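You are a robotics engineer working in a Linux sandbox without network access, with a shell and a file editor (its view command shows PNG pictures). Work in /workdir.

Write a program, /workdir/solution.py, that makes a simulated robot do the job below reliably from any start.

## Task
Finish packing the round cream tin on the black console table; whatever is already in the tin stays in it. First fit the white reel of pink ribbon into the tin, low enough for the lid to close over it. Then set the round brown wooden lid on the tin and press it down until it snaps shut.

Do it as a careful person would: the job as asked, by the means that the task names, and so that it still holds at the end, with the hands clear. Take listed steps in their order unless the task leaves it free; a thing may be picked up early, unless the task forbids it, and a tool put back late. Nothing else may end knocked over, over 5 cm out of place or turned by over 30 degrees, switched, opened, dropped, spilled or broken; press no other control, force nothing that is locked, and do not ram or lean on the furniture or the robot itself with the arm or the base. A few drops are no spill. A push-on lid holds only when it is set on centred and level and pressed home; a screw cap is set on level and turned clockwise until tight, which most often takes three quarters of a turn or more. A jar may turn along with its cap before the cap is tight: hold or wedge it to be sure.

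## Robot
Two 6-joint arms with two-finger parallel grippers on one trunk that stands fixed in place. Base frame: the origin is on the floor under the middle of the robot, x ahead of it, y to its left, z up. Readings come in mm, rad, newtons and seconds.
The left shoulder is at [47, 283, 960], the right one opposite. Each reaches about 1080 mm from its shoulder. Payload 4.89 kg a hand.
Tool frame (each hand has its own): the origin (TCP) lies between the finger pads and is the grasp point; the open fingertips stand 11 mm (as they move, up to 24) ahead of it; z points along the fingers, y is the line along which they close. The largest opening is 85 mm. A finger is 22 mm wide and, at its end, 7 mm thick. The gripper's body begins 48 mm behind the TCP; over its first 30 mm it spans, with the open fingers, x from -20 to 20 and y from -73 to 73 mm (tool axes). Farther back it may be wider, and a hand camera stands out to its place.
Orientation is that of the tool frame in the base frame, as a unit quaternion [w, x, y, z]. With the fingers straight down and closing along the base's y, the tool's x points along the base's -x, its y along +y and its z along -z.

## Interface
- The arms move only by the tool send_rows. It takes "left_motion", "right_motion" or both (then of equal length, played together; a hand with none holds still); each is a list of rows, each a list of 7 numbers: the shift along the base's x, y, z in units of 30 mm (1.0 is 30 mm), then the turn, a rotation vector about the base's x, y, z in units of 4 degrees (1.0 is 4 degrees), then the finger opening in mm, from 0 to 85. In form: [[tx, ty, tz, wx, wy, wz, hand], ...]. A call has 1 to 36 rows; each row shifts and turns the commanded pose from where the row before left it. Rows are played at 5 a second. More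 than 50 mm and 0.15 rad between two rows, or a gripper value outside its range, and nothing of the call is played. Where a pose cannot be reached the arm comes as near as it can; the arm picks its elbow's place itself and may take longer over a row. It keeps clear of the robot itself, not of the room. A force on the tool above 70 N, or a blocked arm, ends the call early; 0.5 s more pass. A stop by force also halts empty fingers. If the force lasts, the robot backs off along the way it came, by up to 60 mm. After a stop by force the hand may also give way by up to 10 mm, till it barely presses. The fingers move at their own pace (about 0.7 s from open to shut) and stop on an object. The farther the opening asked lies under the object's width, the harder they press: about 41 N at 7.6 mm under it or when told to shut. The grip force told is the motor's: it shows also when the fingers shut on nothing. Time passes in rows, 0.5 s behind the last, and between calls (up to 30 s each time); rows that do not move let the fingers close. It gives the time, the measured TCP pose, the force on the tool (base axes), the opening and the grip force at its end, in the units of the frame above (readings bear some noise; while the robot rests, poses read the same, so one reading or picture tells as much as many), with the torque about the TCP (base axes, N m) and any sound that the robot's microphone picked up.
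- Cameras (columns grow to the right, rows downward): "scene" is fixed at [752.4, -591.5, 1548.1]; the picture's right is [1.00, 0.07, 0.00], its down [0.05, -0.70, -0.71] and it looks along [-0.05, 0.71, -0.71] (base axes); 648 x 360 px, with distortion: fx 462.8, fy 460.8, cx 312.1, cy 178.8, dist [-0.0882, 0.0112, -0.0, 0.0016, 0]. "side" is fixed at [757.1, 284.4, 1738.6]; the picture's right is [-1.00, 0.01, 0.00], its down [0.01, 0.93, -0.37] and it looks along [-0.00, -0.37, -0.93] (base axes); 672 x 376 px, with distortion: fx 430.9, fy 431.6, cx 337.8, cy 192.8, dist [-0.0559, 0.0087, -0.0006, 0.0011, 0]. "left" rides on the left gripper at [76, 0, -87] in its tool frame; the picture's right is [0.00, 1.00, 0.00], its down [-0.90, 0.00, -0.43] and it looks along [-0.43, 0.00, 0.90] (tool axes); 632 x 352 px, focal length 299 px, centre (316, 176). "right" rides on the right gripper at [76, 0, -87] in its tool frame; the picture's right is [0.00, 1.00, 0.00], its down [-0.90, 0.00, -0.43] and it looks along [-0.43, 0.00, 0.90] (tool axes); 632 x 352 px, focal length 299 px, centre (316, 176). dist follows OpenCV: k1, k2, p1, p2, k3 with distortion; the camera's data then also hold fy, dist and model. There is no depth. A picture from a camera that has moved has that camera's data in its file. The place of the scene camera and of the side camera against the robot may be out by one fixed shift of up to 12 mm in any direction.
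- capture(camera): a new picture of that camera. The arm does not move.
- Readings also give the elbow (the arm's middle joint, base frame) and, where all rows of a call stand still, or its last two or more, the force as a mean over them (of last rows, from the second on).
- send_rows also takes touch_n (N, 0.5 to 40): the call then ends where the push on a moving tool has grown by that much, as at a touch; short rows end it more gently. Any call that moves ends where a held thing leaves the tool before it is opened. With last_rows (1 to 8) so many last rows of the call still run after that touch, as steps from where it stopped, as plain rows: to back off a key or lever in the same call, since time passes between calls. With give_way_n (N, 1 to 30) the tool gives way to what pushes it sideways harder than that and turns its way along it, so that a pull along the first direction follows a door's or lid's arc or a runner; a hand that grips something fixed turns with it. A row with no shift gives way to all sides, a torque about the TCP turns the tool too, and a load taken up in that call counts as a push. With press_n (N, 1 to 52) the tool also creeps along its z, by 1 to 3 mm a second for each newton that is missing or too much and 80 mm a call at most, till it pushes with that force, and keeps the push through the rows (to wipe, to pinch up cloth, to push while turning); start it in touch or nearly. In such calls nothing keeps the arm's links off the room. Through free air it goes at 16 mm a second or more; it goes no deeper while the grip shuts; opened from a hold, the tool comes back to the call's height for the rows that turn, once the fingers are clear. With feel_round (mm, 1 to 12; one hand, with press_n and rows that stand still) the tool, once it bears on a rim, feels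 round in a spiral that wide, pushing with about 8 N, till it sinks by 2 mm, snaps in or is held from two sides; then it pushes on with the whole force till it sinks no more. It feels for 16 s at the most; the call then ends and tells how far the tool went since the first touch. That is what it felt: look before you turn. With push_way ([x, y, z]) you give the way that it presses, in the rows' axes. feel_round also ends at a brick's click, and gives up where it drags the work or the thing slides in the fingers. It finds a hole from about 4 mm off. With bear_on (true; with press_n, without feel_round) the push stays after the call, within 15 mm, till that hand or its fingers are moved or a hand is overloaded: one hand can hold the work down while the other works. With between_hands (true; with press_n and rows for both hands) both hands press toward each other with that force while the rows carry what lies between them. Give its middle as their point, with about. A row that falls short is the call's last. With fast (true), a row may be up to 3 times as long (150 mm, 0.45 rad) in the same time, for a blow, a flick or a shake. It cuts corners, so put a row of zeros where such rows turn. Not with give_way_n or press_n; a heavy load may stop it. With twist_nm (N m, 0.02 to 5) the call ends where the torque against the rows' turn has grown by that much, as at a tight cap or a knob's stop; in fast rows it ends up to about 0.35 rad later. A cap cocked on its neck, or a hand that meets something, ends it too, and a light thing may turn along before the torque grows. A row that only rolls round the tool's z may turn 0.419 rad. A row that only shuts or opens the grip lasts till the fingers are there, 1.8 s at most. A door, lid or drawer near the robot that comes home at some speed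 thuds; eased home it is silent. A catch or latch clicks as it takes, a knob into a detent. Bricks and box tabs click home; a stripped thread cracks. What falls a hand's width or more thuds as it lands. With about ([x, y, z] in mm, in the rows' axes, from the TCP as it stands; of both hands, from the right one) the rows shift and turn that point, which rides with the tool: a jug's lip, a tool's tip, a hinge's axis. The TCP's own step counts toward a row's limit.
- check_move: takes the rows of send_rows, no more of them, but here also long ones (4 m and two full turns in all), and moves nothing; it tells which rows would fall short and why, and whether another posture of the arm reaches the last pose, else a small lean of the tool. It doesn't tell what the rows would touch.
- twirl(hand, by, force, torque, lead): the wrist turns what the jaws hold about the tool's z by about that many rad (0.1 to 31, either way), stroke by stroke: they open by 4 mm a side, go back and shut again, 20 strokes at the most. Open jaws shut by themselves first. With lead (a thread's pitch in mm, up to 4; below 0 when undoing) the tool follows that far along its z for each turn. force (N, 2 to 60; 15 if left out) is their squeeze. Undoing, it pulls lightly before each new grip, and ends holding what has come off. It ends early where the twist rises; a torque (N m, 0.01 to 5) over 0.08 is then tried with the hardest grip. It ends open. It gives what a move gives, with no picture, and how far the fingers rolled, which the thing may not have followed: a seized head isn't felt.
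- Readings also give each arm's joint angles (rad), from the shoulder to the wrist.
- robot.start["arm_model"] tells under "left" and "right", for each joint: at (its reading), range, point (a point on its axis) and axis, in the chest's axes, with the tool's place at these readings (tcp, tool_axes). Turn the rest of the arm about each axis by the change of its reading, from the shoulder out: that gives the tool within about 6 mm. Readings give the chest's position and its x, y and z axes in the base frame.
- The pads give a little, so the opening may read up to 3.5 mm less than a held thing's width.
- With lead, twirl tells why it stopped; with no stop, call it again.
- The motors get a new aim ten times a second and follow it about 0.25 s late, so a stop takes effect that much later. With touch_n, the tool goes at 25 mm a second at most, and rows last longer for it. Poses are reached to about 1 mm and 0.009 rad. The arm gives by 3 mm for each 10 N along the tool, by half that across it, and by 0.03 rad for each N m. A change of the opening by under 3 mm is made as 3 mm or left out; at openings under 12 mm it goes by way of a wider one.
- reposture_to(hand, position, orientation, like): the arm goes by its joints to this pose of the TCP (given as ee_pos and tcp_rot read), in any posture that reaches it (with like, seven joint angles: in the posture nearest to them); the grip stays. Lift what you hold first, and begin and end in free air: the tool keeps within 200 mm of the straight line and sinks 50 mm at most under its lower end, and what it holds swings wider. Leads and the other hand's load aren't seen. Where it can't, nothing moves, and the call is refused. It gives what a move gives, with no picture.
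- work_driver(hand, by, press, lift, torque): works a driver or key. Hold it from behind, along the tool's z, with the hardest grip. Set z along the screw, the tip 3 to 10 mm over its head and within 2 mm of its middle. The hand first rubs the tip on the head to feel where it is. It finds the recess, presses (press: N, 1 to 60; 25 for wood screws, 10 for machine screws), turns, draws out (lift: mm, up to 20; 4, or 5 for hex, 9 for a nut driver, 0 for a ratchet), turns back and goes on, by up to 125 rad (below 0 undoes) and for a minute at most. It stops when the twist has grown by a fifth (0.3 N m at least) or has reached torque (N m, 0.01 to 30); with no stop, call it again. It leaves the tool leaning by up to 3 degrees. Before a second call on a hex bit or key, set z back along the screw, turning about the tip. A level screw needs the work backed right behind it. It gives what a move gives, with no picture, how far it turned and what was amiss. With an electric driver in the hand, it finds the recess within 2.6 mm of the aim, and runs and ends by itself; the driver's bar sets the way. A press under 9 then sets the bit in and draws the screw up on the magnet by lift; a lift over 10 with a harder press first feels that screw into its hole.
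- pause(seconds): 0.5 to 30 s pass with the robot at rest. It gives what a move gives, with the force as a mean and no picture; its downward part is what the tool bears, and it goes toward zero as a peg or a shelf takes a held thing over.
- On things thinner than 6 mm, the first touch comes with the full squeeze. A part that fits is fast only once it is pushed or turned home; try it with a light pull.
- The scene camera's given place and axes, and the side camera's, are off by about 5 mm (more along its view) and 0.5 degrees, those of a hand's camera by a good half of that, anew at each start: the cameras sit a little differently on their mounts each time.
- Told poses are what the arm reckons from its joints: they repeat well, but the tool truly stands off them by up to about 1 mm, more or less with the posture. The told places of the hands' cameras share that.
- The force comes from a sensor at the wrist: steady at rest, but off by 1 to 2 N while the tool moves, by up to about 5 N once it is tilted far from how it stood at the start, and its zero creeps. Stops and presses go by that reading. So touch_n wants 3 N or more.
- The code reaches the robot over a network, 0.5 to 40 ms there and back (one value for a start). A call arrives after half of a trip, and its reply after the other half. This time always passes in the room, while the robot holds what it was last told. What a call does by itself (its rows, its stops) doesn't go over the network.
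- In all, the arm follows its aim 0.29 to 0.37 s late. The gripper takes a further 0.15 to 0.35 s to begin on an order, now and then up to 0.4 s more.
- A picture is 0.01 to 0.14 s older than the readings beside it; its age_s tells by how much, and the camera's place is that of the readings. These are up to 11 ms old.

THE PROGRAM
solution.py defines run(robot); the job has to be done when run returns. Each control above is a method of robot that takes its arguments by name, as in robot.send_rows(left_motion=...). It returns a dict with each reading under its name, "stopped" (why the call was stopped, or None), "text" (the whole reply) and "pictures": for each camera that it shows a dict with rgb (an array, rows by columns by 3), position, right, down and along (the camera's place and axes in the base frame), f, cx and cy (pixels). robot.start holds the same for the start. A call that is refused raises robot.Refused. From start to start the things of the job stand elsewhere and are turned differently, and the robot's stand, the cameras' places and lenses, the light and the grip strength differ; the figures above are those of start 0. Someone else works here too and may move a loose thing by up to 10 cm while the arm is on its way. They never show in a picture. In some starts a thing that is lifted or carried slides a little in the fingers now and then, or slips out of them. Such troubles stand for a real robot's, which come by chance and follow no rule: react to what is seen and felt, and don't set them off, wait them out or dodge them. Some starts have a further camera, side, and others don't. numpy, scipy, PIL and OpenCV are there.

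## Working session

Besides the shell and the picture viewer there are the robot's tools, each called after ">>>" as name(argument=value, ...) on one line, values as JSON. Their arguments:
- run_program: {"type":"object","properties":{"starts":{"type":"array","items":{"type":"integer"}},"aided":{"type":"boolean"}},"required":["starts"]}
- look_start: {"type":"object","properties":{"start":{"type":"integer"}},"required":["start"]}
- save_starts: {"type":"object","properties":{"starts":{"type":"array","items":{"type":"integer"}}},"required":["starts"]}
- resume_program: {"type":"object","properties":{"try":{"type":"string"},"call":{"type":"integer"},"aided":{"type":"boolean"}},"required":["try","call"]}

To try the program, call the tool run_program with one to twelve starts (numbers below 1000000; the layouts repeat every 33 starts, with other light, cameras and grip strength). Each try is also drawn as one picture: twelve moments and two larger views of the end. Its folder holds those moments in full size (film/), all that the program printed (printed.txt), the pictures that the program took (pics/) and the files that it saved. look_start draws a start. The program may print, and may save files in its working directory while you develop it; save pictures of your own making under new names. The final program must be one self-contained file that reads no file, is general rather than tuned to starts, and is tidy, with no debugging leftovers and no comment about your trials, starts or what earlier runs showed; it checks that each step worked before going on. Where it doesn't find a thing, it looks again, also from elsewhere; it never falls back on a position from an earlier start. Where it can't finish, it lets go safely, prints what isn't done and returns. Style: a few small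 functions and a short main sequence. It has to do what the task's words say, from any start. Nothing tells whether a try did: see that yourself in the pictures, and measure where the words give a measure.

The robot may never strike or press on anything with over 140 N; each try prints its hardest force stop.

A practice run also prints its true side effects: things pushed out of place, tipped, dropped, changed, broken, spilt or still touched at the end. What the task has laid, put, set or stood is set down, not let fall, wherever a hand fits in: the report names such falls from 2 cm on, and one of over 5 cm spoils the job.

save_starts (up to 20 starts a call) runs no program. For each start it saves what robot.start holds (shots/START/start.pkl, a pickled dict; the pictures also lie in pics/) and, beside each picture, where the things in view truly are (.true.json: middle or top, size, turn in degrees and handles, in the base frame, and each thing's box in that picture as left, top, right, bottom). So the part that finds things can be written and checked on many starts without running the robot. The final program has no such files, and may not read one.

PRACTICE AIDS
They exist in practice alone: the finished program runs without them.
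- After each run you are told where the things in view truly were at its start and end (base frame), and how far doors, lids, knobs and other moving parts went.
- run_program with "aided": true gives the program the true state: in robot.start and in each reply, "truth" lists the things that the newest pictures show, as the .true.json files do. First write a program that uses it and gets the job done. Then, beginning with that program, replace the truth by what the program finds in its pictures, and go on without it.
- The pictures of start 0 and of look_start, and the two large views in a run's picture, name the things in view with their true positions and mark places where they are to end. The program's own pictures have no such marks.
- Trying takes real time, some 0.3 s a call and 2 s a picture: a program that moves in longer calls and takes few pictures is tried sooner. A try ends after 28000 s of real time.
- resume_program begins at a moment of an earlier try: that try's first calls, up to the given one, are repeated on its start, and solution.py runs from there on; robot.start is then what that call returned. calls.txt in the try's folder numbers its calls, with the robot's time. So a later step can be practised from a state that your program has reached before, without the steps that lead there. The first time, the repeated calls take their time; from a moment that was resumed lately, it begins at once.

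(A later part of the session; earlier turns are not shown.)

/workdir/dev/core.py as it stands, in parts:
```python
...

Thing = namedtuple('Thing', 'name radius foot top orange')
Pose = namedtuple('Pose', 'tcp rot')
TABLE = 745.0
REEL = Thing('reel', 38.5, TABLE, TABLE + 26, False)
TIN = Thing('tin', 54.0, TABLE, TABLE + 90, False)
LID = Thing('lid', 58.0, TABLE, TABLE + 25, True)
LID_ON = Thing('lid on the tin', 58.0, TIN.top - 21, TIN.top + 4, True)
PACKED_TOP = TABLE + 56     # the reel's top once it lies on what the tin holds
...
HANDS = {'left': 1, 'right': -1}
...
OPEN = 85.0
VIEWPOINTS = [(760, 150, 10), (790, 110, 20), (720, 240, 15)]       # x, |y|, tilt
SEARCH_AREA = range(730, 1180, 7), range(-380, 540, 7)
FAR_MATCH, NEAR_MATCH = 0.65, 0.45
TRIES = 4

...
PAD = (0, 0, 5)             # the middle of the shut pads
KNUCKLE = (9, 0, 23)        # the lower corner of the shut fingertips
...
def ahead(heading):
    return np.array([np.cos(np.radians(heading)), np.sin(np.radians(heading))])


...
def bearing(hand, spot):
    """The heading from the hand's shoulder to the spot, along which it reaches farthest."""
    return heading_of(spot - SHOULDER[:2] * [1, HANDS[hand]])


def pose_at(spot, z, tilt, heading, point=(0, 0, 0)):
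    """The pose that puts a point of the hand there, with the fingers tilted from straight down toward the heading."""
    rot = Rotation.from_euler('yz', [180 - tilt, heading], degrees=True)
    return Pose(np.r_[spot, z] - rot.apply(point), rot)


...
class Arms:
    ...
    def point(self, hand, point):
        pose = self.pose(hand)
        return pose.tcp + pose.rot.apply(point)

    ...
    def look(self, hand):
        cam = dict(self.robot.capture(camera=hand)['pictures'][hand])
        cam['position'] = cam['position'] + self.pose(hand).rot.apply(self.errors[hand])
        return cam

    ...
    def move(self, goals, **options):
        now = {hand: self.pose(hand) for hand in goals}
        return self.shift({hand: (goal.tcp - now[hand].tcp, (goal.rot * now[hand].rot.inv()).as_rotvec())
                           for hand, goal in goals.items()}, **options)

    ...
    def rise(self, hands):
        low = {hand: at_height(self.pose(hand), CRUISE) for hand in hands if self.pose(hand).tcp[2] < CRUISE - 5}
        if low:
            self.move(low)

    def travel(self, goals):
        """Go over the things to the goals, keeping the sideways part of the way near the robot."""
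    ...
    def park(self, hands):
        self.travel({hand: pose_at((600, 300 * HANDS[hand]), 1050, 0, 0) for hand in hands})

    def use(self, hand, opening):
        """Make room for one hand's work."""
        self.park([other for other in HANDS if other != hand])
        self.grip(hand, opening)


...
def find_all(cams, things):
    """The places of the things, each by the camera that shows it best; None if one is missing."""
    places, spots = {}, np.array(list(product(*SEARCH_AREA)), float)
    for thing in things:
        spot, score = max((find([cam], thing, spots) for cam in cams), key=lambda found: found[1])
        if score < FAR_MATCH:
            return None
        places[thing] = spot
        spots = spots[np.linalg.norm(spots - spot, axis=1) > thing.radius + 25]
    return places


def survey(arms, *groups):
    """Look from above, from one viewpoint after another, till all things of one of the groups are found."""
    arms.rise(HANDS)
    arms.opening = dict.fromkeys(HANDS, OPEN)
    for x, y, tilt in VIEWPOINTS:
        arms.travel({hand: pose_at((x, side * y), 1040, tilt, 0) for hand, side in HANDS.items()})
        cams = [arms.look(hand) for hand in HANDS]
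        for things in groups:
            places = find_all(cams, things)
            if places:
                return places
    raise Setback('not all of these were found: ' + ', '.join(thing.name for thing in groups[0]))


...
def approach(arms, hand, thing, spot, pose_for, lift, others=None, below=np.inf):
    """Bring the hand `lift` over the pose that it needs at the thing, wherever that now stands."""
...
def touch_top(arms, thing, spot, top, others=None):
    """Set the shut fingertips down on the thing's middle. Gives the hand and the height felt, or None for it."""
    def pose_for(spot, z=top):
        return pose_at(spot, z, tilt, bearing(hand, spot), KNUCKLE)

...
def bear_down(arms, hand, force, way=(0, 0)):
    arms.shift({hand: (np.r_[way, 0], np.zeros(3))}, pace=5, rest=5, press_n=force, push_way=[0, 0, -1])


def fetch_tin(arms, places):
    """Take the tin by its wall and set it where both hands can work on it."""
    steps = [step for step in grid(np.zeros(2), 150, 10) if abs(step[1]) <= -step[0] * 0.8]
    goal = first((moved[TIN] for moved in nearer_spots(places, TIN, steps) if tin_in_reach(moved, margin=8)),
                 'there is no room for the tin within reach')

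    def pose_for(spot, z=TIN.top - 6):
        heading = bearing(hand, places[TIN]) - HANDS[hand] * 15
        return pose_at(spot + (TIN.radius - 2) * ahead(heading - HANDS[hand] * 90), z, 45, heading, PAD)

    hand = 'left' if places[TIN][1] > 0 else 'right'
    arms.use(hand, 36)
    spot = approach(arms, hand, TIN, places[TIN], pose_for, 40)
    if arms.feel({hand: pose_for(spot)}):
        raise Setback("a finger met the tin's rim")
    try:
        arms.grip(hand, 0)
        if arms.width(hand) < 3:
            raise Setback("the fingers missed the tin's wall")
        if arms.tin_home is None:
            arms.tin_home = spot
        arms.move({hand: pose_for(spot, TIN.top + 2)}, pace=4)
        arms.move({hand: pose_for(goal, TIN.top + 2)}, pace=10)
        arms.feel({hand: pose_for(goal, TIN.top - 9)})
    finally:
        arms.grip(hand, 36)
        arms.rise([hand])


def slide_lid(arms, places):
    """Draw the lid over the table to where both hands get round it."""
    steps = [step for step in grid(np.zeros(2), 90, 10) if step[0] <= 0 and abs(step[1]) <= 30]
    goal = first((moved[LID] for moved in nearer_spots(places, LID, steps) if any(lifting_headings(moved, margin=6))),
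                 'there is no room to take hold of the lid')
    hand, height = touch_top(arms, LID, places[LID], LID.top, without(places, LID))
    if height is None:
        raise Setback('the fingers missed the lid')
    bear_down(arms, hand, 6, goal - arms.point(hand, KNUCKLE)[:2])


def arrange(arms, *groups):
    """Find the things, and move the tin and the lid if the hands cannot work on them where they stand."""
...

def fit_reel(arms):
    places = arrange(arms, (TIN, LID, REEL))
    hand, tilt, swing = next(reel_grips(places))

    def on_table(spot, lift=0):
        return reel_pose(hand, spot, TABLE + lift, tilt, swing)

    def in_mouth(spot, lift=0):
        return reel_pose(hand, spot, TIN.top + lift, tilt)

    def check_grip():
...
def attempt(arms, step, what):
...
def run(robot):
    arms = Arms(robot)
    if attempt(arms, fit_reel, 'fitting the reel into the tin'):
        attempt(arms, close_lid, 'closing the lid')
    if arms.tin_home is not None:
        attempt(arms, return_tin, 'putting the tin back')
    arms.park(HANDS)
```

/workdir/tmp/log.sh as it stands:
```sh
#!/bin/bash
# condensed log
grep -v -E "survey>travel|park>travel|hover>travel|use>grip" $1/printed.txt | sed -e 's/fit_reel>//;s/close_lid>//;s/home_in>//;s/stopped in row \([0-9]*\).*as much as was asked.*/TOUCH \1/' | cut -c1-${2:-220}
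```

```bash
cd /workdir && tmp/log.sh runs/011_start28 | head -40; ls runs/011_start28/pics; cat runs/011_start28/calls.txt | head -30
```

```text
      find tin in ['003_left']: [1075.25  178.25] score 0.82 err [-3.8  1.2]
      find tin in ['004_right']: [1078.75  179.  ] score 0.52 err [-0.2  2. ]
      find lid in ['003_left']: [ 928.5  -117.75] score 0.95 err [-1.5  2.2]
      find lid in ['004_right']: [ 929.75 -119.5 ] score 0.96 err [-0.2  0.5]
      find reel in ['003_left']: [825.5 240.5] score 0.99 err [-1.5  0.5]
      find reel in ['004_right']: [1070.  311.] score 0.64 err [243.  71.]
      find tin in ['011_left']: [1078.75  176.5 ] score 0.37 err [-0.2 -0.5]
Trouble while fitting the reel into the tin: the tin is gone from its place.
 12  18.4 arrange>survey>rise: l[1047.3, 133.8, 899.7] F[0.5, 0.8, -2.4] w35.5 | eel[827, 240, 758] tin[1079, 177, 790]y29 lid[930, -120, 757] 
      find tin in ['015_left']: [1075.5  178. ] score 0.84 err [-3.5  1. ]
      find tin in ['016_right']: [1079.5  178.5] score 0.42 err [0.5 1.5]
      find lid in ['015_left']: [ 928.25 -118.  ] score 0.95 err [-1.8  2. ]
      find lid in ['016_right']: [ 930.5  -119.75] score 0.95 err [0.5 0.2]
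      find reel in ['015_left']: [825.25 240.5 ] score 0.99 err [-1.8  0.5]
      find reel in ['016_right']: [1070.75  311.  ] score 0.67 err [243.8  71. ]
      find tin in ['023_left']: [1078.75  176.75] score 0.37 err [-0.2 -0.2]
Trouble while fitting the reel into the tin: the tin is gone from its place.
 24  37.4 arrange>survey>rise: l[1047.5, 133.7, 900.1] F[0.5, 0.9, -2.4] w36.3 | eel[827, 240, 758] tin[1079, 177, 790]y29 lid[930, -120, 757] 
      find tin in ['027_left']: [1075.25  177.75] score 0.84 err [-3.8  0.8]
      find tin in ['028_right']: [1079.  179.] score 0.52 err [0. 2.]
      find lid in ['027_left']: [ 928.25 -118.  ] score 0.95 err [-1.8  2. ]
      find lid in ['028_right']: [ 930. -120.] score 0.95 err [0. 0.]
      find reel in ['027_left']: [825.25 240.25] score 0.99 err [-1.8  0.2]
      find reel in ['028_right']: [1070.5  311. ] score 0.65 err [243.5  71. ]
      find tin in ['035_left']: [1079.25  176.5 ] score 0.37 err [ 0.2 -0.5]
Trouble while fitting the reel into the tin: the tin is gone from its place.
 36  56.8 arrange>survey>rise: l[1047.7, 134.0, 900.0] F[0.5, 0.5, -2.3] w35.5 | eel[827, 240, 758] tin[1079, 177, 790]y29 lid[930, -120, 757] 
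      find tin in ['039_left']: [1075.5   178.25] score 0.83 err [-3.5  1.2]
      find tin in ['040_right']: [1079.   178.5] score 0.51 err [0.  1.5]
      find lid in ['039_left']: [ 928.5 -118. ] score 0.95 err [-1.5  2. ]
      find lid in ['040_right']: [ 930.5  -119.75] score 0.96 err [0.5 0.2]
      find reel in ['039_left']: [825.25 240.5 ] score 0.99 err [-1.8  0.5]
      find reel in ['040_right']: [1070.25  310.25] score 0.66 err [243.2  70.2]
      find tin in ['047_left']: [1078.5   176.75] score 0.37 err [-0.5 -0.2]
Trouble while fitting the reel into the tin: the tin is gone from its place.
Not done: fitting the reel into the tin.
000_left.json
000_left.png
000_right.json
000_right.png
000_scene.json
000_scene.png
000_side.json
000_side.png
003_left.json
003_left.png
004_right.json
004_right.png
013_left.json
013_left.png
018_left.json
018_left.png
019_right.json
019_right.png
028_left.json
028_left.png
033_left.json
033_left.png
034_right.json
034_right.png
043_left.json
043_left.png
048_left.json
048_left.png
049_right.json
049_right.png
058_left.json
058_left.png
1 2.4 s send_rows
2 4.5 s send_rows
3 4.5 s capture
4 4.5 s capture
5 7.5 s send_rows
6 9.6 s send_rows
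7 11.4 s send_rows
8 13.7 s send_rows
9 16.2 s send_rows
10 17.4 s send_rows
11 17.5 s capture
12 18.4 s send_rows
13 20.9 s send_rows
14 23.6 s send_rows
15 23.6 s capture
16 23.6 s capture
17 26.5 s send_rows
18 28.5 s send_rows
19 30.4 s send_rows
20 32.7 s send_rows
21 35.2 s send_rows
22 36.4 s send_rows
23 36.5 s capture
24 37.4 s send_rows
25 40.0 s send_rows
26 42.7 s send_rows
27 42.7 s capture
28 42.7 s capture
29 45.6 s send_rows
30 47.7 s send_rows
```

View /workdir/runs/011_start28/pics/013_left.png

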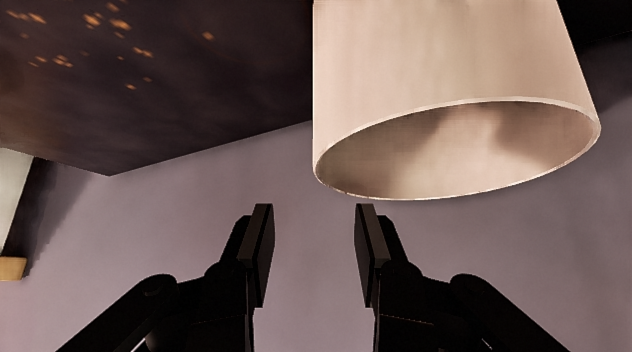

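```bash
cd /workdir && tmp/log.sh runs/011_start26 260 | cut -c1-250
```

```text
      find tin in ['003_left']: [880.75 -17.25] score 0.99 err [ 0.8 -0.2]
      find tin in ['004_right']: [882.75 -15.25] score 0.98 err [2.8 1.8]
      find lid in ['003_left']: [ 930.5 -171.5] score 0.74 err [ 0.5 -1.5]
      find lid in ['004_right']: [ 931.75 -169.  ] score 0.95 err [1.8 1. ]
      find reel in ['003_left']: [857.5  231.75] score 0.98 err [ 1.5 -0.2]
      find reel in ['004_right']: [1074.5   262.25] score 0.68 err [218.5  30.2]
      find reel in ['011_left']: [855.75 232.5 ] score 0.98 err [-0.2  0.5]
      find reel in ['013_left']: [856.   232.25] score 0.98 err [0.  0.2]
 14  19.0 feel: l[851.6, 233.0, 776.3] F[-0.6, 0.1, 0.6] w85.2 | eel[856, 232, 758] tin[880, -17, 790]y-94 lid[930, -170, 757] 
 15  21.2 grip: l[851.5, 233.1, 776.4] F[-0.6, -0.2, 0.7] w75.6 | eel[856, 232, 758] tin[880, -17, 790]y-94 lid[930, -170, 757] 
      find tin in ['020_left']: [880.5  -16.75] score 0.96 err [0.5 0.2]
      find tin in ['022_left']: [880.5  -16.75] score 0.96 err [0.5 0.2]
 23  31.4 feel: l[877.4, -15.5, 843.5] F[0.2, 0.6, 0.6] w75.6 | eel[881, -18, 825]~1 tin[880, -17, 790]y-94 lid[930, -170, 757] TOUCH 12
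 24  32.9 grip: l[877.4, -15.5, 843.5] F[-0.3, 0.5, -0.2] w81.6 | eel[879, -18, 788] tin[879, -17, 790]y-95 lid[930, -170, 757] 
 25  33.9 rise: l[877.2, -15.3, 900.2] F[0.1, 0.4, -0.2] w81.6 | eel[879, -18, 788] tin[879, -17, 790]y-95 lid[930, -170, 757] 
      find tin in ['029_left']: [879.25 -16.25] score 0.87 err [0.2 0.8]
      find tin in ['031_left']: [879.5 -16.5] score 0.87 err [0.5 0.5]
 32  44.1 touch_top>feel: l[883.0, -20.1, 824.3] F[0.3, 0.1, 1.2] w0.0 | eel[880, -18, 788] tin[879, -17, 790]y-95 lid[930, -170, 757] TOUCH 18
 33  45.3 arrange>survey>rise: l[883.2, -19.9, 899.4] F[-0.7, 0.0, 0.0] w0.0 | eel[880, -18, 788] tin[879, -17, 790]y-95 lid[930, -170, 757] 
      find tin in ['036_left']: [879.75 -17.  ] score 0.98 err [0.8 0. ]
      find tin in ['037_right']: [882.   -14.75] score 0.97 err [3.  2.2]
      find lid in ['036_left']: [ 930.25 -171.5 ] score 0.75 err [ 0.2 -1.5]
      find lid in ['037_right']: [ 931.75 -168.75] score 0.95 err [1.8 1.2]
      find lid in ['044_right']: [ 930.75 -169.  ] score 0.88 err [0.8 1. ]
      find lid in ['046_right']: [ 931. -169.] score 0.88 err [1. 1.]
 47  65.8 arrange>slide_lid>touch_top>feel: r[935.8, -168.2, 796.0] F[0.8, 0.4, 1.2] w0.0 | eel[880, -18, 788] tin[879, -17, 790]y-95 lid[930, -170, 757] TOUCH 9
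 48  68.8 arrange>slide_lid>bear_down: r[907.1, -176.5, 795.8] F[3.1, 2.2, 6.5] w0.0 | eel[880, -18, 788] tin[879, -17, 790]y-95 lid[909, -176, 757] 
 49  70.0 arrange>survey>rise: r[906.4, -177.2, 896.0] F[0.1, 0.5, -1.0] w0.0 | eel[880, -18, 788] tin[879, -17, 790]y-95 lid[909, -177, 757] 
      find tin in ['052_left']: [880.25 -17.  ] score 0.98 err [1.2 0. ]
      find tin in ['053_right']: [882.   -14.75] score 0.97 err [3.  2.2]
      find lid in ['052_left']: [ 909.25 -178.  ] score 0.80 err [ 0.2 -1. ]
      find lid in ['053_right']: [ 910.5 -175.5] score 0.96 err [1.5 1.5]
      find lid in ['060_right']: [ 909.5 -175.5] score 0.89 err [0.5 1.5]
      find lid in ['062_right']: [ 909.75 -175.25] score 0.88 err [0.8 1.8]
 63  89.4 arrange>slide_lid>touch_top>feel: r[914.6, -173.9, 796.0] F[0.5, 0.9, 1.1] w0.0 | eel[880, -18, 788] tin[879, -17, 790]y-95 lid[909, -177, 757] TOUCH 8
 64  91.6 arrange>slide_lid>bear_down: r[905.3, -183.7, 795.9] F[0.7, 2.7, 7.6] w0.0 | eel[880, -18, 788] tin[879, -17, 790]y-95 lid[903, -183, 757] 
 65  92.8 arrange>survey>rise: r[904.9, -184.0, 896.5] F[-1.6, 1.3, -0.2] w0.0 | eel[880, -18, 788] tin[879, -17, 790]y-95 lid[903, -183, 757] 
      find tin in ['068_left']: [880.   -16.75] score 0.98 err [1.  0.2]
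      find tin in ['069_right']: [882. -15.] score 0.97 err [3. 2.]
      find lid in ['068_left']: [ 903.25 -184.25] score 0.84 err [ 0.2 -1.2]
      find lid in ['069_right']: [ 905.   -182.25] score 0.96 err [2.  0.8]
 72 104.3 set_lid>hover: l[843.3, -157.6, 902.4] F[-0.5, 0.3, 0.5] w84.7 r[918.0, -246.7, 901.1] F[-1.2, -2.4, 1.7] w84.7 | eel[880, -18, 788] tin[879, -17, 790]y-95 lid[903, -183, 757] 
 73 106.2 set_lid>hover: l[844.6, -157.9, 803.5] F[-0.9, -0.4, 0.3] w84.7 r[919.2, -246.4, 804.5] F[-2.0, -1.2, 1.6] w84.7 | eel[880, -18, 788] tin[879, -17, 790]y-95 lid[903, -183, 757] 
      find lid in ['074_left', '075_right']: [ 903.75 -182.75] score 0.66 err [0.8 0.2]
 76 107.5 set_lid>hover: l[843.4, -158.4, 803.9] F[-0.7, 0.0, 0.7] w84.7 r[917.2, -247.6, 803.6] F[-1.6, -0.5, 2.3] w84.7 | eel[880, -18, 788] tin[879, -17, 790]y-95 lid[903, -183, 757] 
      find lid in ['077_left', '078_right']: [ 903.5 -182.5] score 0.66 err [0.5 0.5]
 79 110.5 set_lid>feel: l[842.3, -157.6, 764.6] F[-0.6, -0.5, 0.0] w84.7 r[917.3, -246.7, 764.3] F[-1.1, -1.5, 0.8] w84.7 | eel[880, -18, 788] tin[879, -17, 790]y-95 lid[903, -183, 757] 
 80 112.2 set_lid: l[853.7, -162.4, 764.3] F[-2.3, 1.6, 0.1] w85.7 r[915.1, -235.3, 763.9] F[0.0, -3.9, 0.4] w85.7 | eel[880, -18, 788] tin[879, -17, 790]y-95 lid[904, -183, 758] 
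 81 113.5 set_lid>squeeze_lid>spread: l[853.7, -163.2, 764.2] F[-7.0, 5.8, 1.4] w85.9 r[914.6, -235.6, 764.2] F[4.1, -7.1, 0.4] w85.9 | eel[880, -18, 788] tin[879, -17, 790]y-95 lid[904, -183, 758] 
 82 114.7 set_lid>squeeze_lid>spread: l[854.2, -163.3, 764.2] F[-11.0, 8.7, 2.0] w85.9 r[914.9, -235.7, 764.8] F[6.6, -9.7, 0.0] w85.9 | eel[880, -18, 788] tin[879, -17, 790]y-95 lid[904, -184, 758]~1 
 83 115.9 set_lid>squeeze_lid>spread: l[854.9, -163.5, 764.3] F[-12.6, 10.3, 1.9] w86.4 r[915.2, -235.7, 765.1] F[8.8, -11.6, 0.3] w85.9 | eel[880, -18, 788] tin[879, -17, 790]y-95 lid[905, -184, 758]~1 
 84 117.1 set_lid>squeeze_lid>spread: l[855.0, -163.8, 764.3] F[-13.3, 12.3, 2.2] w86.4 r[915.1, -236.1, 765.3] F[9.9, -13.0, 0.1] w85.9 | eel[880, -18, 788] tin[879, -17, 790]y-95 lid[905, -184, 758]~1 
 85 119.8 set_lid>seat_lid>hover>carry_lid: l[855.3, -164.0, 878.0] F[-12.9, 11.3, -0.3] w86.4 r[914.8, -236.0, 879.7] F[10.6, -12.4, 1.0] w86.4 | eel[880, -18, 788] tin[879, -17, 790]y-95 lid[905, -184, 872]~1 
 86 123.0 set_lid>seat_lid>hover>carry_lid: l[843.3, 25.6, 878.9] F[-3.6, 13.6, 1.2] w86.4 r[860.0, -66.6, 878.8] F[2.9, -14.0, 0.8] w85.9 | eel[880, -18, 788] tin[879, -17, 790]y-95 lid[878, -16, 872] 
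 87 124.4 set_lid>seat_lid>hover>carry_lid: l[846.5, 24.4, 861.8] F[-3.0, 13.0, 1.6] w86.4 r[863.5, -67.4, 861.8] F[0.9, -13.6, 1.6] w85.9 | eel[880, -18, 788] tin[879, -17, 790]y-95 lid[881, -17, 855] 
      find tin in ['088_left', '089_right']: [879.25 -15.75] score 0.70 err [0.2 1.2]
 90 125.8 set_lid>seat_lid>hover>carry_lid: l[846.1, 25.6, 862.1] F[-3.7, 12.3, 1.2] w86.4 r[862.7, -66.6, 861.9] F[2.5, -12.6, 0.9] w85.9 | eel[880, -18, 788] tin[879, -17, 790]y-95 lid[880, -16, 855] 
      find tin in ['091_left', '092_right']: [879.25 -15.75] score 0.71 err [0.2 1.2]
 93 127.2 set_lid>seat_lid>carry_lid: l[845.9, 26.0, 858.5] F[-3.7, 12.9, 1.0] w86.4 r[862.9, -66.0, 858.3] F[1.3, -11.9, 1.9] w85.9 | eel[880, -18, 788] tin[879, -17, 790]y-95 lid[880, -16, 852] 
 94 128.4 set_lid>seat_lid>lower_lid>carry_lid: l[845.9, 25.6, 856.5] F[-2.5, 13.2, 0.3] w86.4 r[862.7, -66.3, 856.3] F[1.5, -13.0, 2.3] w85.9 | eel[880, -18, 788] tin[879, -17, 790]y-95 lid[880, -16, 850] 
 95 129.6 set_lid>seat_lid>lower_lid>carry_lid: l[846.4, 25.8, 854.2] F[-4.3, 12.6, 1.2] w86.4 r[863.0, -66.5, 853.9] F[3.1, -13.4, 1.9] w85.9 | eel[880, -18, 788] tin[879, -17, 790]y-95 lid[880, -16, 848] 
 96 130.8 set_lid>seat_lid>lower_lid>carry_lid: l[845.8, 26.8, 852.3] F[-3.4, 14.1, 1.2] w86.4 r[862.6, -65.1, 851.8] F[2.4, -14.2, 2.2] w85.9 | eel[880, -18, 788] tin[879, -17, 790]y-95 lid[880, -15, 845] 
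 97 132.1 set_lid>seat_lid>lower_lid>carry_lid: l[845.9, 26.0, 850.1] F[-3.8, 13.0, 1.4] w86.4 r[862.5, -66.3, 849.9] F[3.5, -12.8, 2.6] w85.9 | eel[880, -18, 788] tin[879, -17, 790]y-95 lid[880, -16, 843]~1 
 98 133.3 set_lid>seat_lid>lower_lid>carry_lid: l[846.0, 25.8, 848.0] F[-4.3, 13.3, 1.7] w86.4 r[862.8, -66.6, 847.7] F[3.8, -12.8, 2.6] w85.9 | eel[880, -18, 788] tin[879, -17, 790]y-95 lid[880, -16, 841]~1 
 99 134.5 set_lid>seat_lid>lower_lid>carry_lid: l[846.2, 26.1, 845.5] F[-3.1, 13.1, 0.8] w86.4 r[862.9, -65.7, 845.5] F[1.7, -13.1, 2.4] w85.9 | eel[880, -18, 788] tin[879, -17, 790]y-95 lid[880, -16, 839]~1 
100 135.8 set_lid>seat_lid>lower_lid>carry_lid: l[846.2, 25.6, 843.4] F[-4.3, 13.3, 0.7] w86.4 r[862.9, -66.5, 843.4] F[3.0, -13.6, 2.1] w85.9 | eel[880, -18, 788] tin[879, -17, 790]y-95 lid[880, -16, 837] 
101 137.0 set_lid>seat_lid>lower_lid>carry_lid: l[846.0, 26.7, 842.0] F[-3.7, 12.8, 0.3] w86.4 r[862.6, -65.5, 841.7] F[2.0, -13.4, 2.1] w85.9 | eel[880, -18, 788] tin[879, -17, 790]y-95 lid[880, -15, 835] 
102 138.2 set_lid>seat_lid>lower_lid>carry_lid: l[846.1, 25.5, 840.3] F[-4.7, 13.5, 0.9] w86.4 r[862.9, -66.3, 840.0] F[2.7, -12.6, 2.1] w85.9 | eel[880, -18, 788] tin[879, -17, 790]y-95 lid[880, -16, 834] 
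103 139.4 set_lid>seat_lid>lower_lid>carry_lid: l[845.6, 25.9, 838.3] F[-4.4, 12.9, 1.5] w86.4 r[862.5, -66.2, 838.4] F[2.9, -13.1, 1.5] w85.9 | eel[880, -18, 788] tin[879, -17, 790]y-95 lid[880, -16, 832] 
104 140.7 set_lid>seat_lid>lower_lid>carry_lid: l[846.5, 26.1, 836.2] F[-3.5, 13.2, 0.9] w86.4 r[863.4, -66.0, 836.0] F[1.6, -13.2, 1.8] w85.9 | eel[880, -18, 788] tin[879, -17, 790]y-95 lid[881, -16, 830] 
105 141.9 set_lid>seat_lid>lower_lid>carry_lid: l[845.9, 26.1, 834.5] F[-4.0, 13.9, 1.2] w86.4 r[862.5, -66.1, 834.0] F[2.4, -13.8, 2.7] w85.9 | eel[881, -18, 788] tin[880, -16, 790]y-95 lid[880, -16, 828] 
106 143.1 set_lid>seat_lid>lower_lid>carry_lid: l[845.8, 26.3, 833.6] F[-3.3, 12.3, 2.7] w86.4 r[862.7, -66.1, 833.5] F[1.6, -12.2, 3.5] w85.9 | eel[881, -18, 788] tin[880, -16, 790]y-95 lid[880, -16, 827] 
107 144.3 set_lid>seat_lid>lower_lid>carry_lid: l[845.8, 26.1, 833.2] F[-2.7, 13.2, 6.0] w86.4 r[863.0, -66.2, 833.1] F[1.2, -12.7, 7.2] w85.9 | eel[881, -18, 788] tin[880, -16, 790]y-94 lid[880, -16, 827] 
108 146.6 set_lid>release_lid>spread: l[842.4, 38.3, 830.0] F[-0.8, -0.4, 1.1] w84.7 r[863.6, -77.6, 829.7] F[-0.6, 1.0, 1.1] w84.7 | eel[880, -17, 788] tin[880, -16, 790]y-95 lid[880, -15, 827] heard: snap
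109 147.8 set_lid>release_lid>rise: l[843.2, 38.3, 899.6] F[-0.4, 0.0, 1.3] w84.7 r[863.4, -77.9, 899.4] F[-0.1, -0.3, 1.6] w84.7 | eel[880, -17, 788] tin[880, -16, 790]y-95 lid[880, -15, 827] 
110 148.8 set_lid>release_lid: l[801.5, 81.9, 901.9] F[0.6, -0.2, 0.3] w84.7 r[840.4, -132.0, 901.8] F[-1.2, 0.7, 1.3] w84.7 | eel[880, -17, 788] tin[880, -16, 790]y-95 lid[880, -15, 827] 
      find lid on the tin in ['113_left']: [880.75 -16.  ] score 0.95 err [ 0.8 -1. ]
      find lid on the tin in ['114_right']: [883. -13.] score 0.93 err [3. 2.]
      find lid on the tin in ['121_left']: [880.5  -15.25] score 0.88 err [ 0.5 -0.2]
      find lid on the tin in ['123_left']: [880.5  -15.25] score 0.88 err [ 0.5 -0.2]
124 168.1 press_lid>touch_top>feel: l[885.2, -17.2, 864.6] F[-0.4, -0.1, 1.5] w0.0 | eel[880, -17, 788] tin[880, -16, 790]y-95 lid[880, -15, 827] TOUCH 9
125 169.9 press_lid>bear_down: l[885.2, -17.1, 863.9] F[-2.4, 1.2, 17.3] w0.0 | eel[880, -18, 788] tin[880, -16, 790]y-95 lid[880, -16, 827] 
```

```bash
cd /workdir && python3 - <<'E'
import re
p='dev/core.py'; s=open(p).read()
def rep(a,b,n=1):
    global s
    assert s.count(a)==n,(a,s.count(a))
    s=s.replace(a,b)
rep("""Thing = namedtuple('Thing', 'name radius foot top orange')""","""Thing = namedtuple('Thing', 'name radius foot top orange least_match')""")
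rep("TABLE + 26, False)","TABLE + 26, False, 0.78)")
rep("TABLE + 90, False)","TABLE + 90, False, 0.65)")
rep("TABLE + 25, True)","TABLE + 25, True, 0.7)")
rep("TIN.top + 4, True)","TIN.top + 4, True, 0.7)")
rep("FAR_MATCH, NEAR_MATCH = 0.65, 0.45\n","NEAR_MATCH = 0.45           # close by, the fingers hide a part of the outline\n")
rep("if score < FAR_MATCH:","if score < thing.least_match:")
rep('''    """Look from above, from one viewpoint after another, till all things of one of the groups are found."""
    arms.rise(HANDS)
    arms.opening = dict.fromkeys(HANDS, OPEN)
    for x, y, tilt in VIEWPOINTS:
        arms.travel({hand: pose_at((x, side * y), 1040, tilt, 0) for hand, side in HANDS.items()})
        cams = [arms.look(hand) for hand in HANDS]
        for things in groups:
            places = find_all(cams, things)
            if places:
                return places
''','''    """Look from one viewpoint after another. Gives the places of the first group whose things are all found."""
    arms.rise(HANDS)
    arms.opening = dict.fromkeys(HANDS, OPEN)
    for things, (x, y, tilt) in product(groups, VIEWPOINTS):
        arms.travel({hand: pose_at((x, side * y), 1040, tilt, 0) for hand, side in HANDS.items()})
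        places = find_all([arms.look(hand) for hand in HANDS], things)
        if places:
            return places
''')
rep('''    def pose_for(spot, z=TIN.top - 6):
        heading = bearing(hand, places[TIN]) - HANDS[hand] * 15
        return pose_at(spot + (TIN.radius - 2) * ahead(heading - HANDS[hand] * 90), z, 45, heading, PAD)

    hand = 'left' if places[TIN][1] > 0 else 'right'
    arms.use(hand, 36)
    spot = approach(arms, hand, TIN, places[TIN], pose_for, 40)
    if arms.feel''','''    def pose_for(spot, z=TIN.top - 6):
        return pose_at(spot + (TIN.radius - 2) * ahead(heading - HANDS[hand] * 90), z, 45, heading, PAD)

    hand = 'left' if places[TIN][1] > 0 else 'right'
    heading = bearing(hand, places[TIN]) - HANDS[hand] * 15
    arms.use(hand, 36)
    spot = approach(arms, hand, TIN, places[TIN], lambda spot: pose_for(spot - 45 * ahead(heading)), 40)
    arms.move({hand: pose_for(spot, TIN.top + 34)}, pace=15)
    if arms.feel''')
rep('''    bear_down(arms, hand, 6, goal - arms.point(hand, KNUCKLE)[:2])''','''    bear_down(arms, hand, 6)
    bear_down(arms, hand, 6, goal - arms.point(hand, KNUCKLE)[:2])''')
rep('''def fit_reel(arms):
    places = arrange(arms, (TIN, LID, REEL))
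    hand, tilt, swing''','''def put_reel(arms, places):
    """Take the reel by its rim and let it into the tin's mouth, as deep as the fingers go. Gives the tin's place."""
    hand, tilt, swing''')
rep('''    arms.rise([hand])
    height = touch_top(arms, TIN, tin, PACKED_TOP)[1]
''','''    arms.rise([hand])
    return tin


def fit_reel(arms):
    places = arrange(arms, (TIN, LID, REEL), (TIN, LID))
    tin = put_reel(arms, places) if REEL in places else places[TIN]
    height = touch_top(arms, TIN, tin, PACKED_TOP)[1]
''')
rep('''    arms.park(HANDS)
''','''    attempt(arms, lambda arms: arms.park(HANDS), 'taking the hands away')
''') if s.endswith("    arms.park(HANDS)\n") else print('end?', repr(s[-40:]))
open(p,'w').write(s)
E
tail -8 dev/core.py; cat dev/core.py dev/wrap.py > solution.py; python3 -c "import ast;ast.parse(open('solution.py').read())"
```

```text
def run(robot):
    arms = Arms(robot)
    if attempt(arms, fit_reel, 'fitting the reel into the tin'):
        attempt(arms, close_lid, 'closing the lid')
    if arms.tin_home is not None:
        attempt(arms, return_tin, 'putting the tin back')
    attempt(arms, lambda arms: arms.park(HANDS), 'taking the hands away')
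```

>>> run_program(starts=[28,16,2,5], aided=true)

```text
start 28: the program ran to its end; ended at 241 s after 172 calls; force stops 0; side effects: none; picture: runs/012_start28/film.png
truly, at the start (base frame, mm): ribbon reel middle [827.0, 240.0, 758.0], turned -5.0 degrees; round tin middle [1079.0, 177.0, 790.0], turned 29.0 degrees; card blank middle [605.0, -560.0, 880.0], turned -93.0 degrees; paper flower vase middle [1070.0, 310.0, 996.0], turned 0.0 degrees; ring binder middle [1040.0, 415.0, 887.0], turned -90.0 degrees; kraft gift tag middle [755.0, -560.0, 881.0], turned -86.0 degrees
truly, at the end (base frame, mm): ribbon reel middle [953.0, 127.0, 788.0], turned -6.0 degrees; round tin middle [953.0, 127.0, 790.0], turned 29.0 degrees; card blank middle [605.0, -560.0, 880.0], turned -93.0 degrees; kraft gift tag middle [755.0, -560.0, 881.0], turned -86.0 degrees; embossing folder middle [418.0, -615.0, 940.0], turned to -0.0 degrees (shut 0.0, open 105.0); embosser bed middle [420.0, -620.0, 930.0], slid to -1.0 (shut -1.0, open 237.0); ink pad middle [895.0, -570.0, 887.0], turned -90.0 degrees; round tin lid middle [953.0, 128.0, 827.0], turned -15.0 degrees
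truly, parts that move: near console drawer slides from 0 (shut) to 240 (open) mm: 0 at the start, 0 to 0 on the way, 0 at the end; embossing folder turns from 0 (shut) to 105 (open) degrees: -0 at the start, -0 to -0 on the way, -0 at the end; embosser bed slides from -1 (shut) to 237 (open) mm: -1 at the start, -1 to -1 on the way, -1 at the end
[953, 128, 827] 
      find tin in ['157_left']: [950.75 127.25] score 0.45 err [-2.2  0.2]
Trouble while putting the tin back: the tin is gone from its place.
158 219.5 return_tin>survey>rise: l[879.0, 101.6, 899.2] F[1.1, 2.9, -2.6] w85.0 | eel[953, 127, 788] tin[953, 127, 790]y29 lid[953, 128, 827] 
159 221.1 return_tin>survey>travel: l[760.4, 101.7, 899.3] F[1.2, 3.1, -3.1] w85.0 r[600.2, -150.0, 1040.0] F[-0.5, -0.2, -0.4] w85.0 | eel[953, 127, 788] tin[953, 127, 790]y29 lid[953, 128, 827] 
160 223.6 return_tin>survey>travel: l[759.9, 149.8, 1040.4] F[0.6, 0.0, -1.7] w85.0 r[760.0, -150.3, 1039.7] F[-1.9, 0.6, 0.0] w85.0 | eel[953, 127, 788] tin[953, 127, 790]y29 lid[953, 128, 827] 
      find lid on the tin in ['161_left']: [951.5 128.5] score 0.95 err [-1.5  0.5]
      find lid on the tin in ['162_right']: [954.5 129. ] score 0.91 err [1.5 1. ]
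163 225.9 return_tin>use>park>travel: r[599.9, -150.5, 1039.7] F[-1.1, 0.1, 0.1] w85.0 | eel[953, 127, 788] tin[953, 127, 790]y29 lid[953, 128, 827] 
164 227.9 return_tin>use>park>travel: r[600.3, -299.3, 1051.0] F[-0.5, 0.2, 0.2] w85.0 | eel[953, 127, 788] tin[953, 127, 790]y29 lid[953, 128, 827] 
165 229.0 return_tin>use>grip: l[759.9, 149.9, 1040.4] F[0.1, 0.1, -1.5] w85.0 | eel[953, 127, 788] tin[953, 127, 790]y29 lid[953, 128, 827] 
166 231.1 return_tin>approach>home_in>hover>travel: l[759.8, 101.5, 900.0] F[0.7, 3.9, -2.8] w85.0 | eel[953, 127, 788] tin[953, 127, 790]y29 lid[953, 128, 827] 
167 232.6 return_tin>approach>home_in>hover>travel: l[879.5, 101.0, 899.7] F[0.1, 3.1, -2.1] w85.0 | eel[953, 127, 788] tin[953, 127, 790]y29 lid[953, 128, 827] 
168 234.4 return_tin>approach>home_in>hover>travel: l[880.3, 101.7, 773.8] F[0.7, 2.8, -2.1] w85.0 | eel[953, 127, 788] tin[953, 127, 790]y29 lid[953, 128, 827] 
      find tin in ['169_left']: [950.75 127.25] score 0.43 err [-2.2  0.2]
Trouble while putting the tin back: the tin is gone from its place.
Not done: putting the tin back.
170 236.0 <lambda>>park>travel>rise: l[879.8, 101.7, 899.7] F[1.0, 2.2, -3.0] w85.0 | eel[953, 127, 788] tin[953, 127, 790]y29 lid[953, 128, 827] 
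171 238.3 <lambda>>park>travel: l[600.1, 101.8, 900.4] F[0.7, 3.8, -2.5] w85.0 r[600.3, -299.2, 1051.0] F[-1.0, 0.7, 0.3] w85.0 | eel[953, 127, 788] tin[953, 127, 790]y29 lid[953, 128, 827] 
172 240.9 <lambda>>park>travel: l[599.6, 300.2, 1049.9] F[-0.6, -0.1, -0.8] w85.0 r[600.2, -300.2, 1050.2] F[-0.8, 0.9, -0.2] w85.0 | eel[953, 127, 788] tin[953, 127, 790]y29 lid[953, 128, 827]

start 16: the program ran to its end; ended at 183 s after 146 calls; force stops 0; side effects: none; picture: runs/012_start16/film.png
truly, at the start (base frame, mm): ribbon reel middle [832.0, 12.0, 758.0], turned -51.0 degrees; round tin middle [1070.0, -113.0, 790.0], turned -179.0 degrees; card blank middle [605.0, -610.0, 880.0], turned -93.0 degrees; kraft gift tag middle [755.0, -610.0, 881.0], turned -86.0 degrees
truly, at the end (base frame, mm): ribbon reel middle [985.0, -49.0, 788.0], turned -57.0 degrees; round tin middle [985.0, -50.0, 790.0], turned -177.0 degrees; card blank middle [605.0, -610.0, 880.0], turned -93.0 degrees; kraft gift tag middle [755.0, -610.0, 881.0], turned -86.0 degrees; embossing folder middle [418.0, -665.0, 940.0], turned to -0.0 degrees (shut 0.0, open 105.0); embosser bed middle [420.0, -670.0, 930.0], slid to -1.0 (shut -1.0, open 237.0)
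truly, parts that move: near console drawer slides from 0 (shut) to 240 (open) mm: 0 at the start, 0 to 0 on the way, 0 at the end; embossing folder turns from 0 (shut) to 105 (open) degrees: -0 at the start, -0 to -0 on the way, -0 at the end; embosser bed slides from -1 (shut) to 237 (open) mm: -1 at the start, -1 to -1 on the way, -1 at the end
 0.1, -0.2] w85.2 | eel[985, -49, 788] tin[985, -50, 790]y-177 lid[985, -50, 827] 
      find lid on the tin in ['131_left']: [982.25 -47.75] score 0.65 err [-2.8  2.2]
      find lid on the tin in ['132_right']: [983.75 -49.75] score 0.68 err [-1.2  0.2]
133 172.0 return_tin>survey>travel: l[759.9, 110.5, 1040.1] F[-0.3, 0.7, 0.7] w85.2 r[759.6, -109.4, 1040.0] F[-0.1, -0.3, -1.1] w85.2 | eel[985, -49, 788] tin[985, -50, 790]y-177 lid[985, -50, 827] 
134 173.2 return_tin>survey>travel: l[790.4, 109.1, 1039.3] F[0.2, -0.3, 0.9] w85.2 r[790.6, -110.3, 1039.8] F[0.4, -0.2, -0.6] w85.2 | eel[985, -49, 788] tin[985, -50, 790]y-177 lid[985, -50, 827] 
      find lid on the tin in ['135_left']: [983.  -48.5] score 0.91 err [-2.   1.5]
      find lid on the tin in ['136_right']: [983.5 -49. ] score 0.89 err [-1.5  1. ]
Trouble while putting the tin back: the tin's place is out of reach.
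137 174.6 return_tin>survey>travel: l[760.3, 110.3, 1038.7] F[0.6, -0.1, 0.6] w85.2 r[760.1, -110.5, 1039.3] F[0.2, -0.5, -1.2] w85.2 | eel[985, -49, 788] tin[985, -50, 790]y-177 lid[985, -50, 827] 
138 176.0 return_tin>survey>travel: l[759.6, 149.4, 1041.1] F[0.2, -0.5, 0.0] w85.2 r[759.5, -149.8, 1041.0] F[0.0, 0.2, -0.4] w85.2 | eel[985, -49, 788] tin[985, -50, 790]y-177 lid[985, -50, 827] 
      find lid on the tin in ['139_left']: [982.5 -48. ] score 0.65 err [-2.5  2. ]
      find lid on the tin in ['140_right']: [983.5  -49.75] score 0.68 err [-1.5  0.2]
141 177.6 return_tin>survey>travel: l[760.0, 110.4, 1039.8] F[0.2, -0.2, 0.2] w85.2 r[759.7, -109.9, 1039.6] F[0.3, 0.2, -0.9] w85.2 | eel[985, -49, 788] tin[985, -50, 790]y-177 lid[985, -50, 827] 
142 178.8 return_tin>survey>travel: l[789.8, 109.6, 1039.0] F[-0.5, -0.4, 0.6] w85.2 r[790.3, -110.0, 1040.2] F[-0.2, 0.2, -0.8] w85.2 | eel[985, -49, 788] tin[985, -50, 790]y-177 lid[985, -50, 827] 
      find lid on the tin in ['143_left']: [982.75 -48.25] score 0.91 err [-2.2  1.8]
      find lid on the tin in ['144_right']: [984.5 -49. ] score 0.88 err [-0.5  1. ]
Trouble while putting the tin back: the tin's place is out of reach.
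Not done: putting the tin back.
145 181.2 <lambda>>park>travel: l[600.6, 109.8, 1039.0] F[-0.2, -1.0, 0.5] w85.2 r[599.5, -110.4, 1040.2] F[0.7, 0.1, -0.5] w85.2 | eel[985, -49, 788] tin[985, -50, 790]y-177 lid[985, -50, 827] 
146 183.4 <lambda>>park>travel: l[599.4, 299.8, 1050.5] F[0.0, 0.4, 0.1] w85.2 r[600.4, -299.5, 1049.8] F[0.1, 0.6, -0.1] w85.2 | eel[985, -49, 788] tin[985, -50, 790]y-177

start 2: the program ran to its end; ended at 293 s after 225 calls; force stops 0; side effects: none; picture: runs/012_start2/film.png
truly, at the start (base frame, mm): ribbon reel middle [866.0, 115.0, 758.0], turned -20.0 degrees; round tin middle [1054.0, 69.0, 790.0], turned -114.0 degrees
truly, at the end (base frame, mm): ribbon reel middle [994.0, 37.0, 788.0], turned -9.0 degrees; round tin middle [993.0, 38.0, 790.0], turned -119.0 degrees; card blank middle [555.0, -660.0, 880.0], turned -93.0 degrees; kraft gift tag middle [705.0, -660.0, 881.0], turned -86.0 degrees; paper flower vase middle [1020.0, 210.0, 996.0], turned 0.0 degrees; ring binder middle [1004.0, 312.0, 887.0], turned -88.0 degrees; ring binder middle [1003.0, 359.0, 887.0], turned -88.0 degrees; ring binder middle [1001.0, 407.0, 887.0], turned -88.0 degrees
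truly, parts that move: near console drawer slides from 0 (shut) to 240 (open) mm: 0 at the start, 0 to 0 on the way, 0 at the end
: [994.  40.] score 0.61 err [1. 2.]
      find lid on the tin in ['209_right']: [994.5   41.75] score 0.55 err [1.5 3.8]
210 272.0 return_tin>survey>travel: l[760.7, 109.8, 1040.7] F[-0.5, -0.2, 0.4] w85.1 r[759.2, -110.2, 1040.4] F[-0.2, 0.9, 0.0] w85.1 | eel[994, 37, 788] tin[993, 38, 790]y-119 lid[993, 38, 827] 
211 273.2 return_tin>survey>travel: l[789.5, 109.9, 1040.0] F[-0.5, -0.1, 0.5] w85.1 r[790.2, -109.6, 1039.5] F[0.4, 0.9, 0.2] w85.1 | eel[994, 37, 788] tin[993, 38, 790]y-119 lid[993, 38, 827] 
      find lid on the tin in ['212_left']: [994.    38.25] score 0.85 err [1.  0.2]
      find lid on the tin in ['213_right']: [994.  41.] score 0.79 err [1. 3.]
214 275.4 return_tin>use>park>travel: l[599.8, 109.6, 1039.8] F[0.0, -0.1, 0.8] w85.1 | eel[994, 37, 788] tin[993, 38, 790]y-119 lid[993, 38, 827] 
215 277.6 return_tin>use>park>travel: l[600.3, 300.4, 1049.8] F[0.3, -0.2, -0.2] w85.1 | eel[994, 37, 788] tin[993, 38, 790]y-119 lid[993, 38, 827] 
216 278.7 return_tin>use>grip: r[790.0, -109.5, 1039.7] F[0.4, 0.8, 0.4] w85.1 | eel[994, 37, 788] tin[993, 38, 790]y-119 lid[993, 38, 827] 
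217 280.7 return_tin>approach>home_in>hover>travel: r[790.0, 5.0, 899.9] F[1.5, 0.0, 1.0] w85.1 | eel[994, 37, 788] tin[993, 38, 790]y-119 lid[993, 38, 827] 
218 282.1 return_tin>approach>home_in>hover>travel: r[924.9, 5.3, 900.3] F[1.2, 0.5, 0.8] w85.1 | eel[994, 37, 788] tin[993, 38, 790]y-119 lid[993, 38, 827] 
219 284.0 return_tin>approach>home_in>hover>travel: r[925.4, 5.0, 773.9] F[0.9, 0.4, 1.6] w85.1 | eel[994, 37, 788] tin[993, 38, 790]y-119 lid[993, 38, 827] 
      find tin in ['220_right']: [991.    36.75] score 0.46 err [-2.  -1.2]
221 285.3 return_tin>approach>home_in>hover>travel: r[922.0, 2.9, 773.4] F[1.2, -0.3, 1.3] w85.1 | eel[994, 37, 788] tin[993, 38, 790]y-119 lid[993, 38, 827] 
      find tin in ['222_right']: [991.25  37.  ] score 0.45 err [-1.8 -1. ]
Trouble while putting the tin back: the tin is gone from its place.
Not done: putting the tin back.
223 286.8 <lambda>>park>travel>rise: r[921.6, 2.7, 900.0] F[1.1, 0.1, 1.0] w85.1 | eel[994, 37, 788] tin[993, 38, 790]y-119 lid[993, 38, 827] 
224 289.5 <lambda>>park>travel: l[600.1, 300.4, 1050.0] F[0.4, 0.1, 0.9] w85.1 r[599.8, 3.2, 900.1] F[1.3, 0.2, 1.8] w85.1 | eel[994, 37, 788] tin[993, 38, 790]y-119 lid[993, 38, 827] 
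225 292.5 <lambda>>park>travel: l[599.9, 300.6, 1050.2] F[-0.1, 0.0, 0.5] w85.1 r[599.4, -300.1, 1050.3] F[-0.2, 0.6, 1.5] w85.1 | eel[994, 37, 788] tin[993, 38, 790]y-119

start 5: the program ran to its end; ended at 231 s after 166 calls; force stops 0; side effects: none; picture: runs/012_start5/film.png
truly, at the start (base frame, mm): ribbon reel middle [932.0, 277.0, 758.0], turned 10.0 degrees; round tin middle [1064.0, 126.0, 790.0], turned 125.0 degrees; card blank middle [655.0, -560.0, 880.0], turned -93.0 degrees
truly, at the end (base frame, mm): ribbon reel middle [969.0, 94.0, 788.0], turned -1.0 degrees; round tin middle [970.0, 95.0, 790.0], turned 121.0 degrees; card blank middle [655.0, -560.0, 880.0], turned -93.0 degrees; embossing folder middle [468.0, -615.0, 940.0], turned to -0.0 degrees (shut 0.0, open 105.0); embosser bed middle [470.0, -620.0, 930.0], slid to -1.0 (shut -1.0, open 237.0); kraft gift tag middle [805.0, -560.0, 881.0], turned -86.0 degrees
truly, parts that move: embossing folder turns from 0 (shut) to 105 (open) degrees: -0 at the start, -0 to -0 on the way, -0 at the end; embosser bed slides from -1 (shut) to 237 (open) mm: -1 at the start, -1 to -1 on the way, -1 at the end; near console drawer slides from 0 (shut) to 240 (open) mm: 0 at the start, 0 to 0 on the way, 0 at the end
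.1, 1.8] w84.8 | eel[969, 94, 788] tin[970, 95, 790]y121 lid[970, 95, 827] 
      find tin in ['151_left']: [969.75  95.25] score 0.43 err [-0.2  0.2]
Trouble while putting the tin back: the tin is gone from its place.
152 209.6 return_tin>survey>rise: l[898.8, 72.0, 899.2] F[-1.1, 0.2, 1.1] w84.8 | eel[969, 94, 788] tin[970, 95, 790]y121 lid[970, 95, 827] 
153 211.3 return_tin>survey>travel: l[759.6, 72.0, 900.1] F[-0.7, -0.1, 1.7] w84.8 r[600.2, -149.9, 1040.0] F[-0.4, -0.5, 0.9] w85.1 | eel[969, 94, 788] tin[970, 95, 790]y121 lid[970, 95, 827] 
154 213.8 return_tin>survey>travel: l[760.3, 149.7, 1040.0] F[0.2, 0.4, 0.6] w84.8 r[759.5, -150.1, 1039.8] F[-0.3, 0.2, 0.9] w85.1 | eel[969, 94, 788] tin[970, 95, 790]y121 lid[970, 95, 827] 
      find lid on the tin in ['155_left']: [972.25  96.  ] score 0.91 err [2.2 1. ]
      find lid on the tin in ['156_right']: [969.25  94.5 ] score 0.73 err [-0.8 -0.5]
157 215.8 return_tin>use>park>travel: r[600.1, -149.8, 1039.5] F[0.3, -0.9, 0.5] w85.1 | eel[969, 94, 788] tin[970, 95, 790]y121 lid[970, 95, 827] 
158 217.9 return_tin>use>park>travel: r[600.4, -300.0, 1050.9] F[-0.3, 0.8, 0.5] w85.1 | eel[969, 94, 788] tin[970, 95, 790]y121 lid[970, 95, 827] 
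159 218.9 return_tin>use>grip: l[760.3, 149.6, 1039.7] F[0.0, 0.4, 0.4] w84.8 | eel[969, 94, 788] tin[970, 95, 790]y121 lid[970, 95, 827] 
160 221.2 return_tin>approach>home_in>hover>travel: l[760.0, 71.8, 900.5] F[-0.8, 0.3, 1.7] w84.8 | eel[969, 94, 788] tin[970, 95, 790]y121 lid[970, 95, 827] 
161 222.6 return_tin>approach>home_in>hover>travel: l[898.9, 73.1, 899.0] F[-1.3, -0.2, 1.6] w84.8 | eel[969, 94, 788] tin[970, 95, 790]y121 lid[970, 95, 827] 
162 224.5 return_tin>approach>home_in>hover>travel: l[899.6, 71.5, 774.5] F[-0.9, 0.3, 1.7] w84.8 | eel[969, 94, 788] tin[970, 95, 790]y121 lid[970, 95, 827] 
      find tin in ['163_left']: [970.  95.] score 0.42 err [0. 0.]
Trouble while putting the tin back: the tin is gone from its place.
Not done: putting the tin back.
164 226.0 <lambda>>park>travel>rise: l[899.8, 71.0, 899.5] F[-1.0, 0.0, 0.9] w84.8 | eel[969, 94, 788] tin[970, 95, 790]y121 lid[970, 95, 827] 
165 228.5 <lambda>>park>travel: l[600.1, 71.3, 900.3] F[-0.7, 0.0, 1.3] w84.8 r[600.1, -299.9, 1050.4] F[0.0, 0.6, 0.6] w85.1 | eel[969, 94, 788] tin[970, 95, 790]y121 lid[970, 95, 827] 
166 231.2 <lambda>>park>travel: l[599.9, 300.4, 1049.6] F[0.2, -0.1, 0.3] w84.8 r[600.2, -299.6, 1049.3] F[0.5, 0.1, 0.5] w85.1 | eel[969, 94, 788] tin[970, 95, 790]y121
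```

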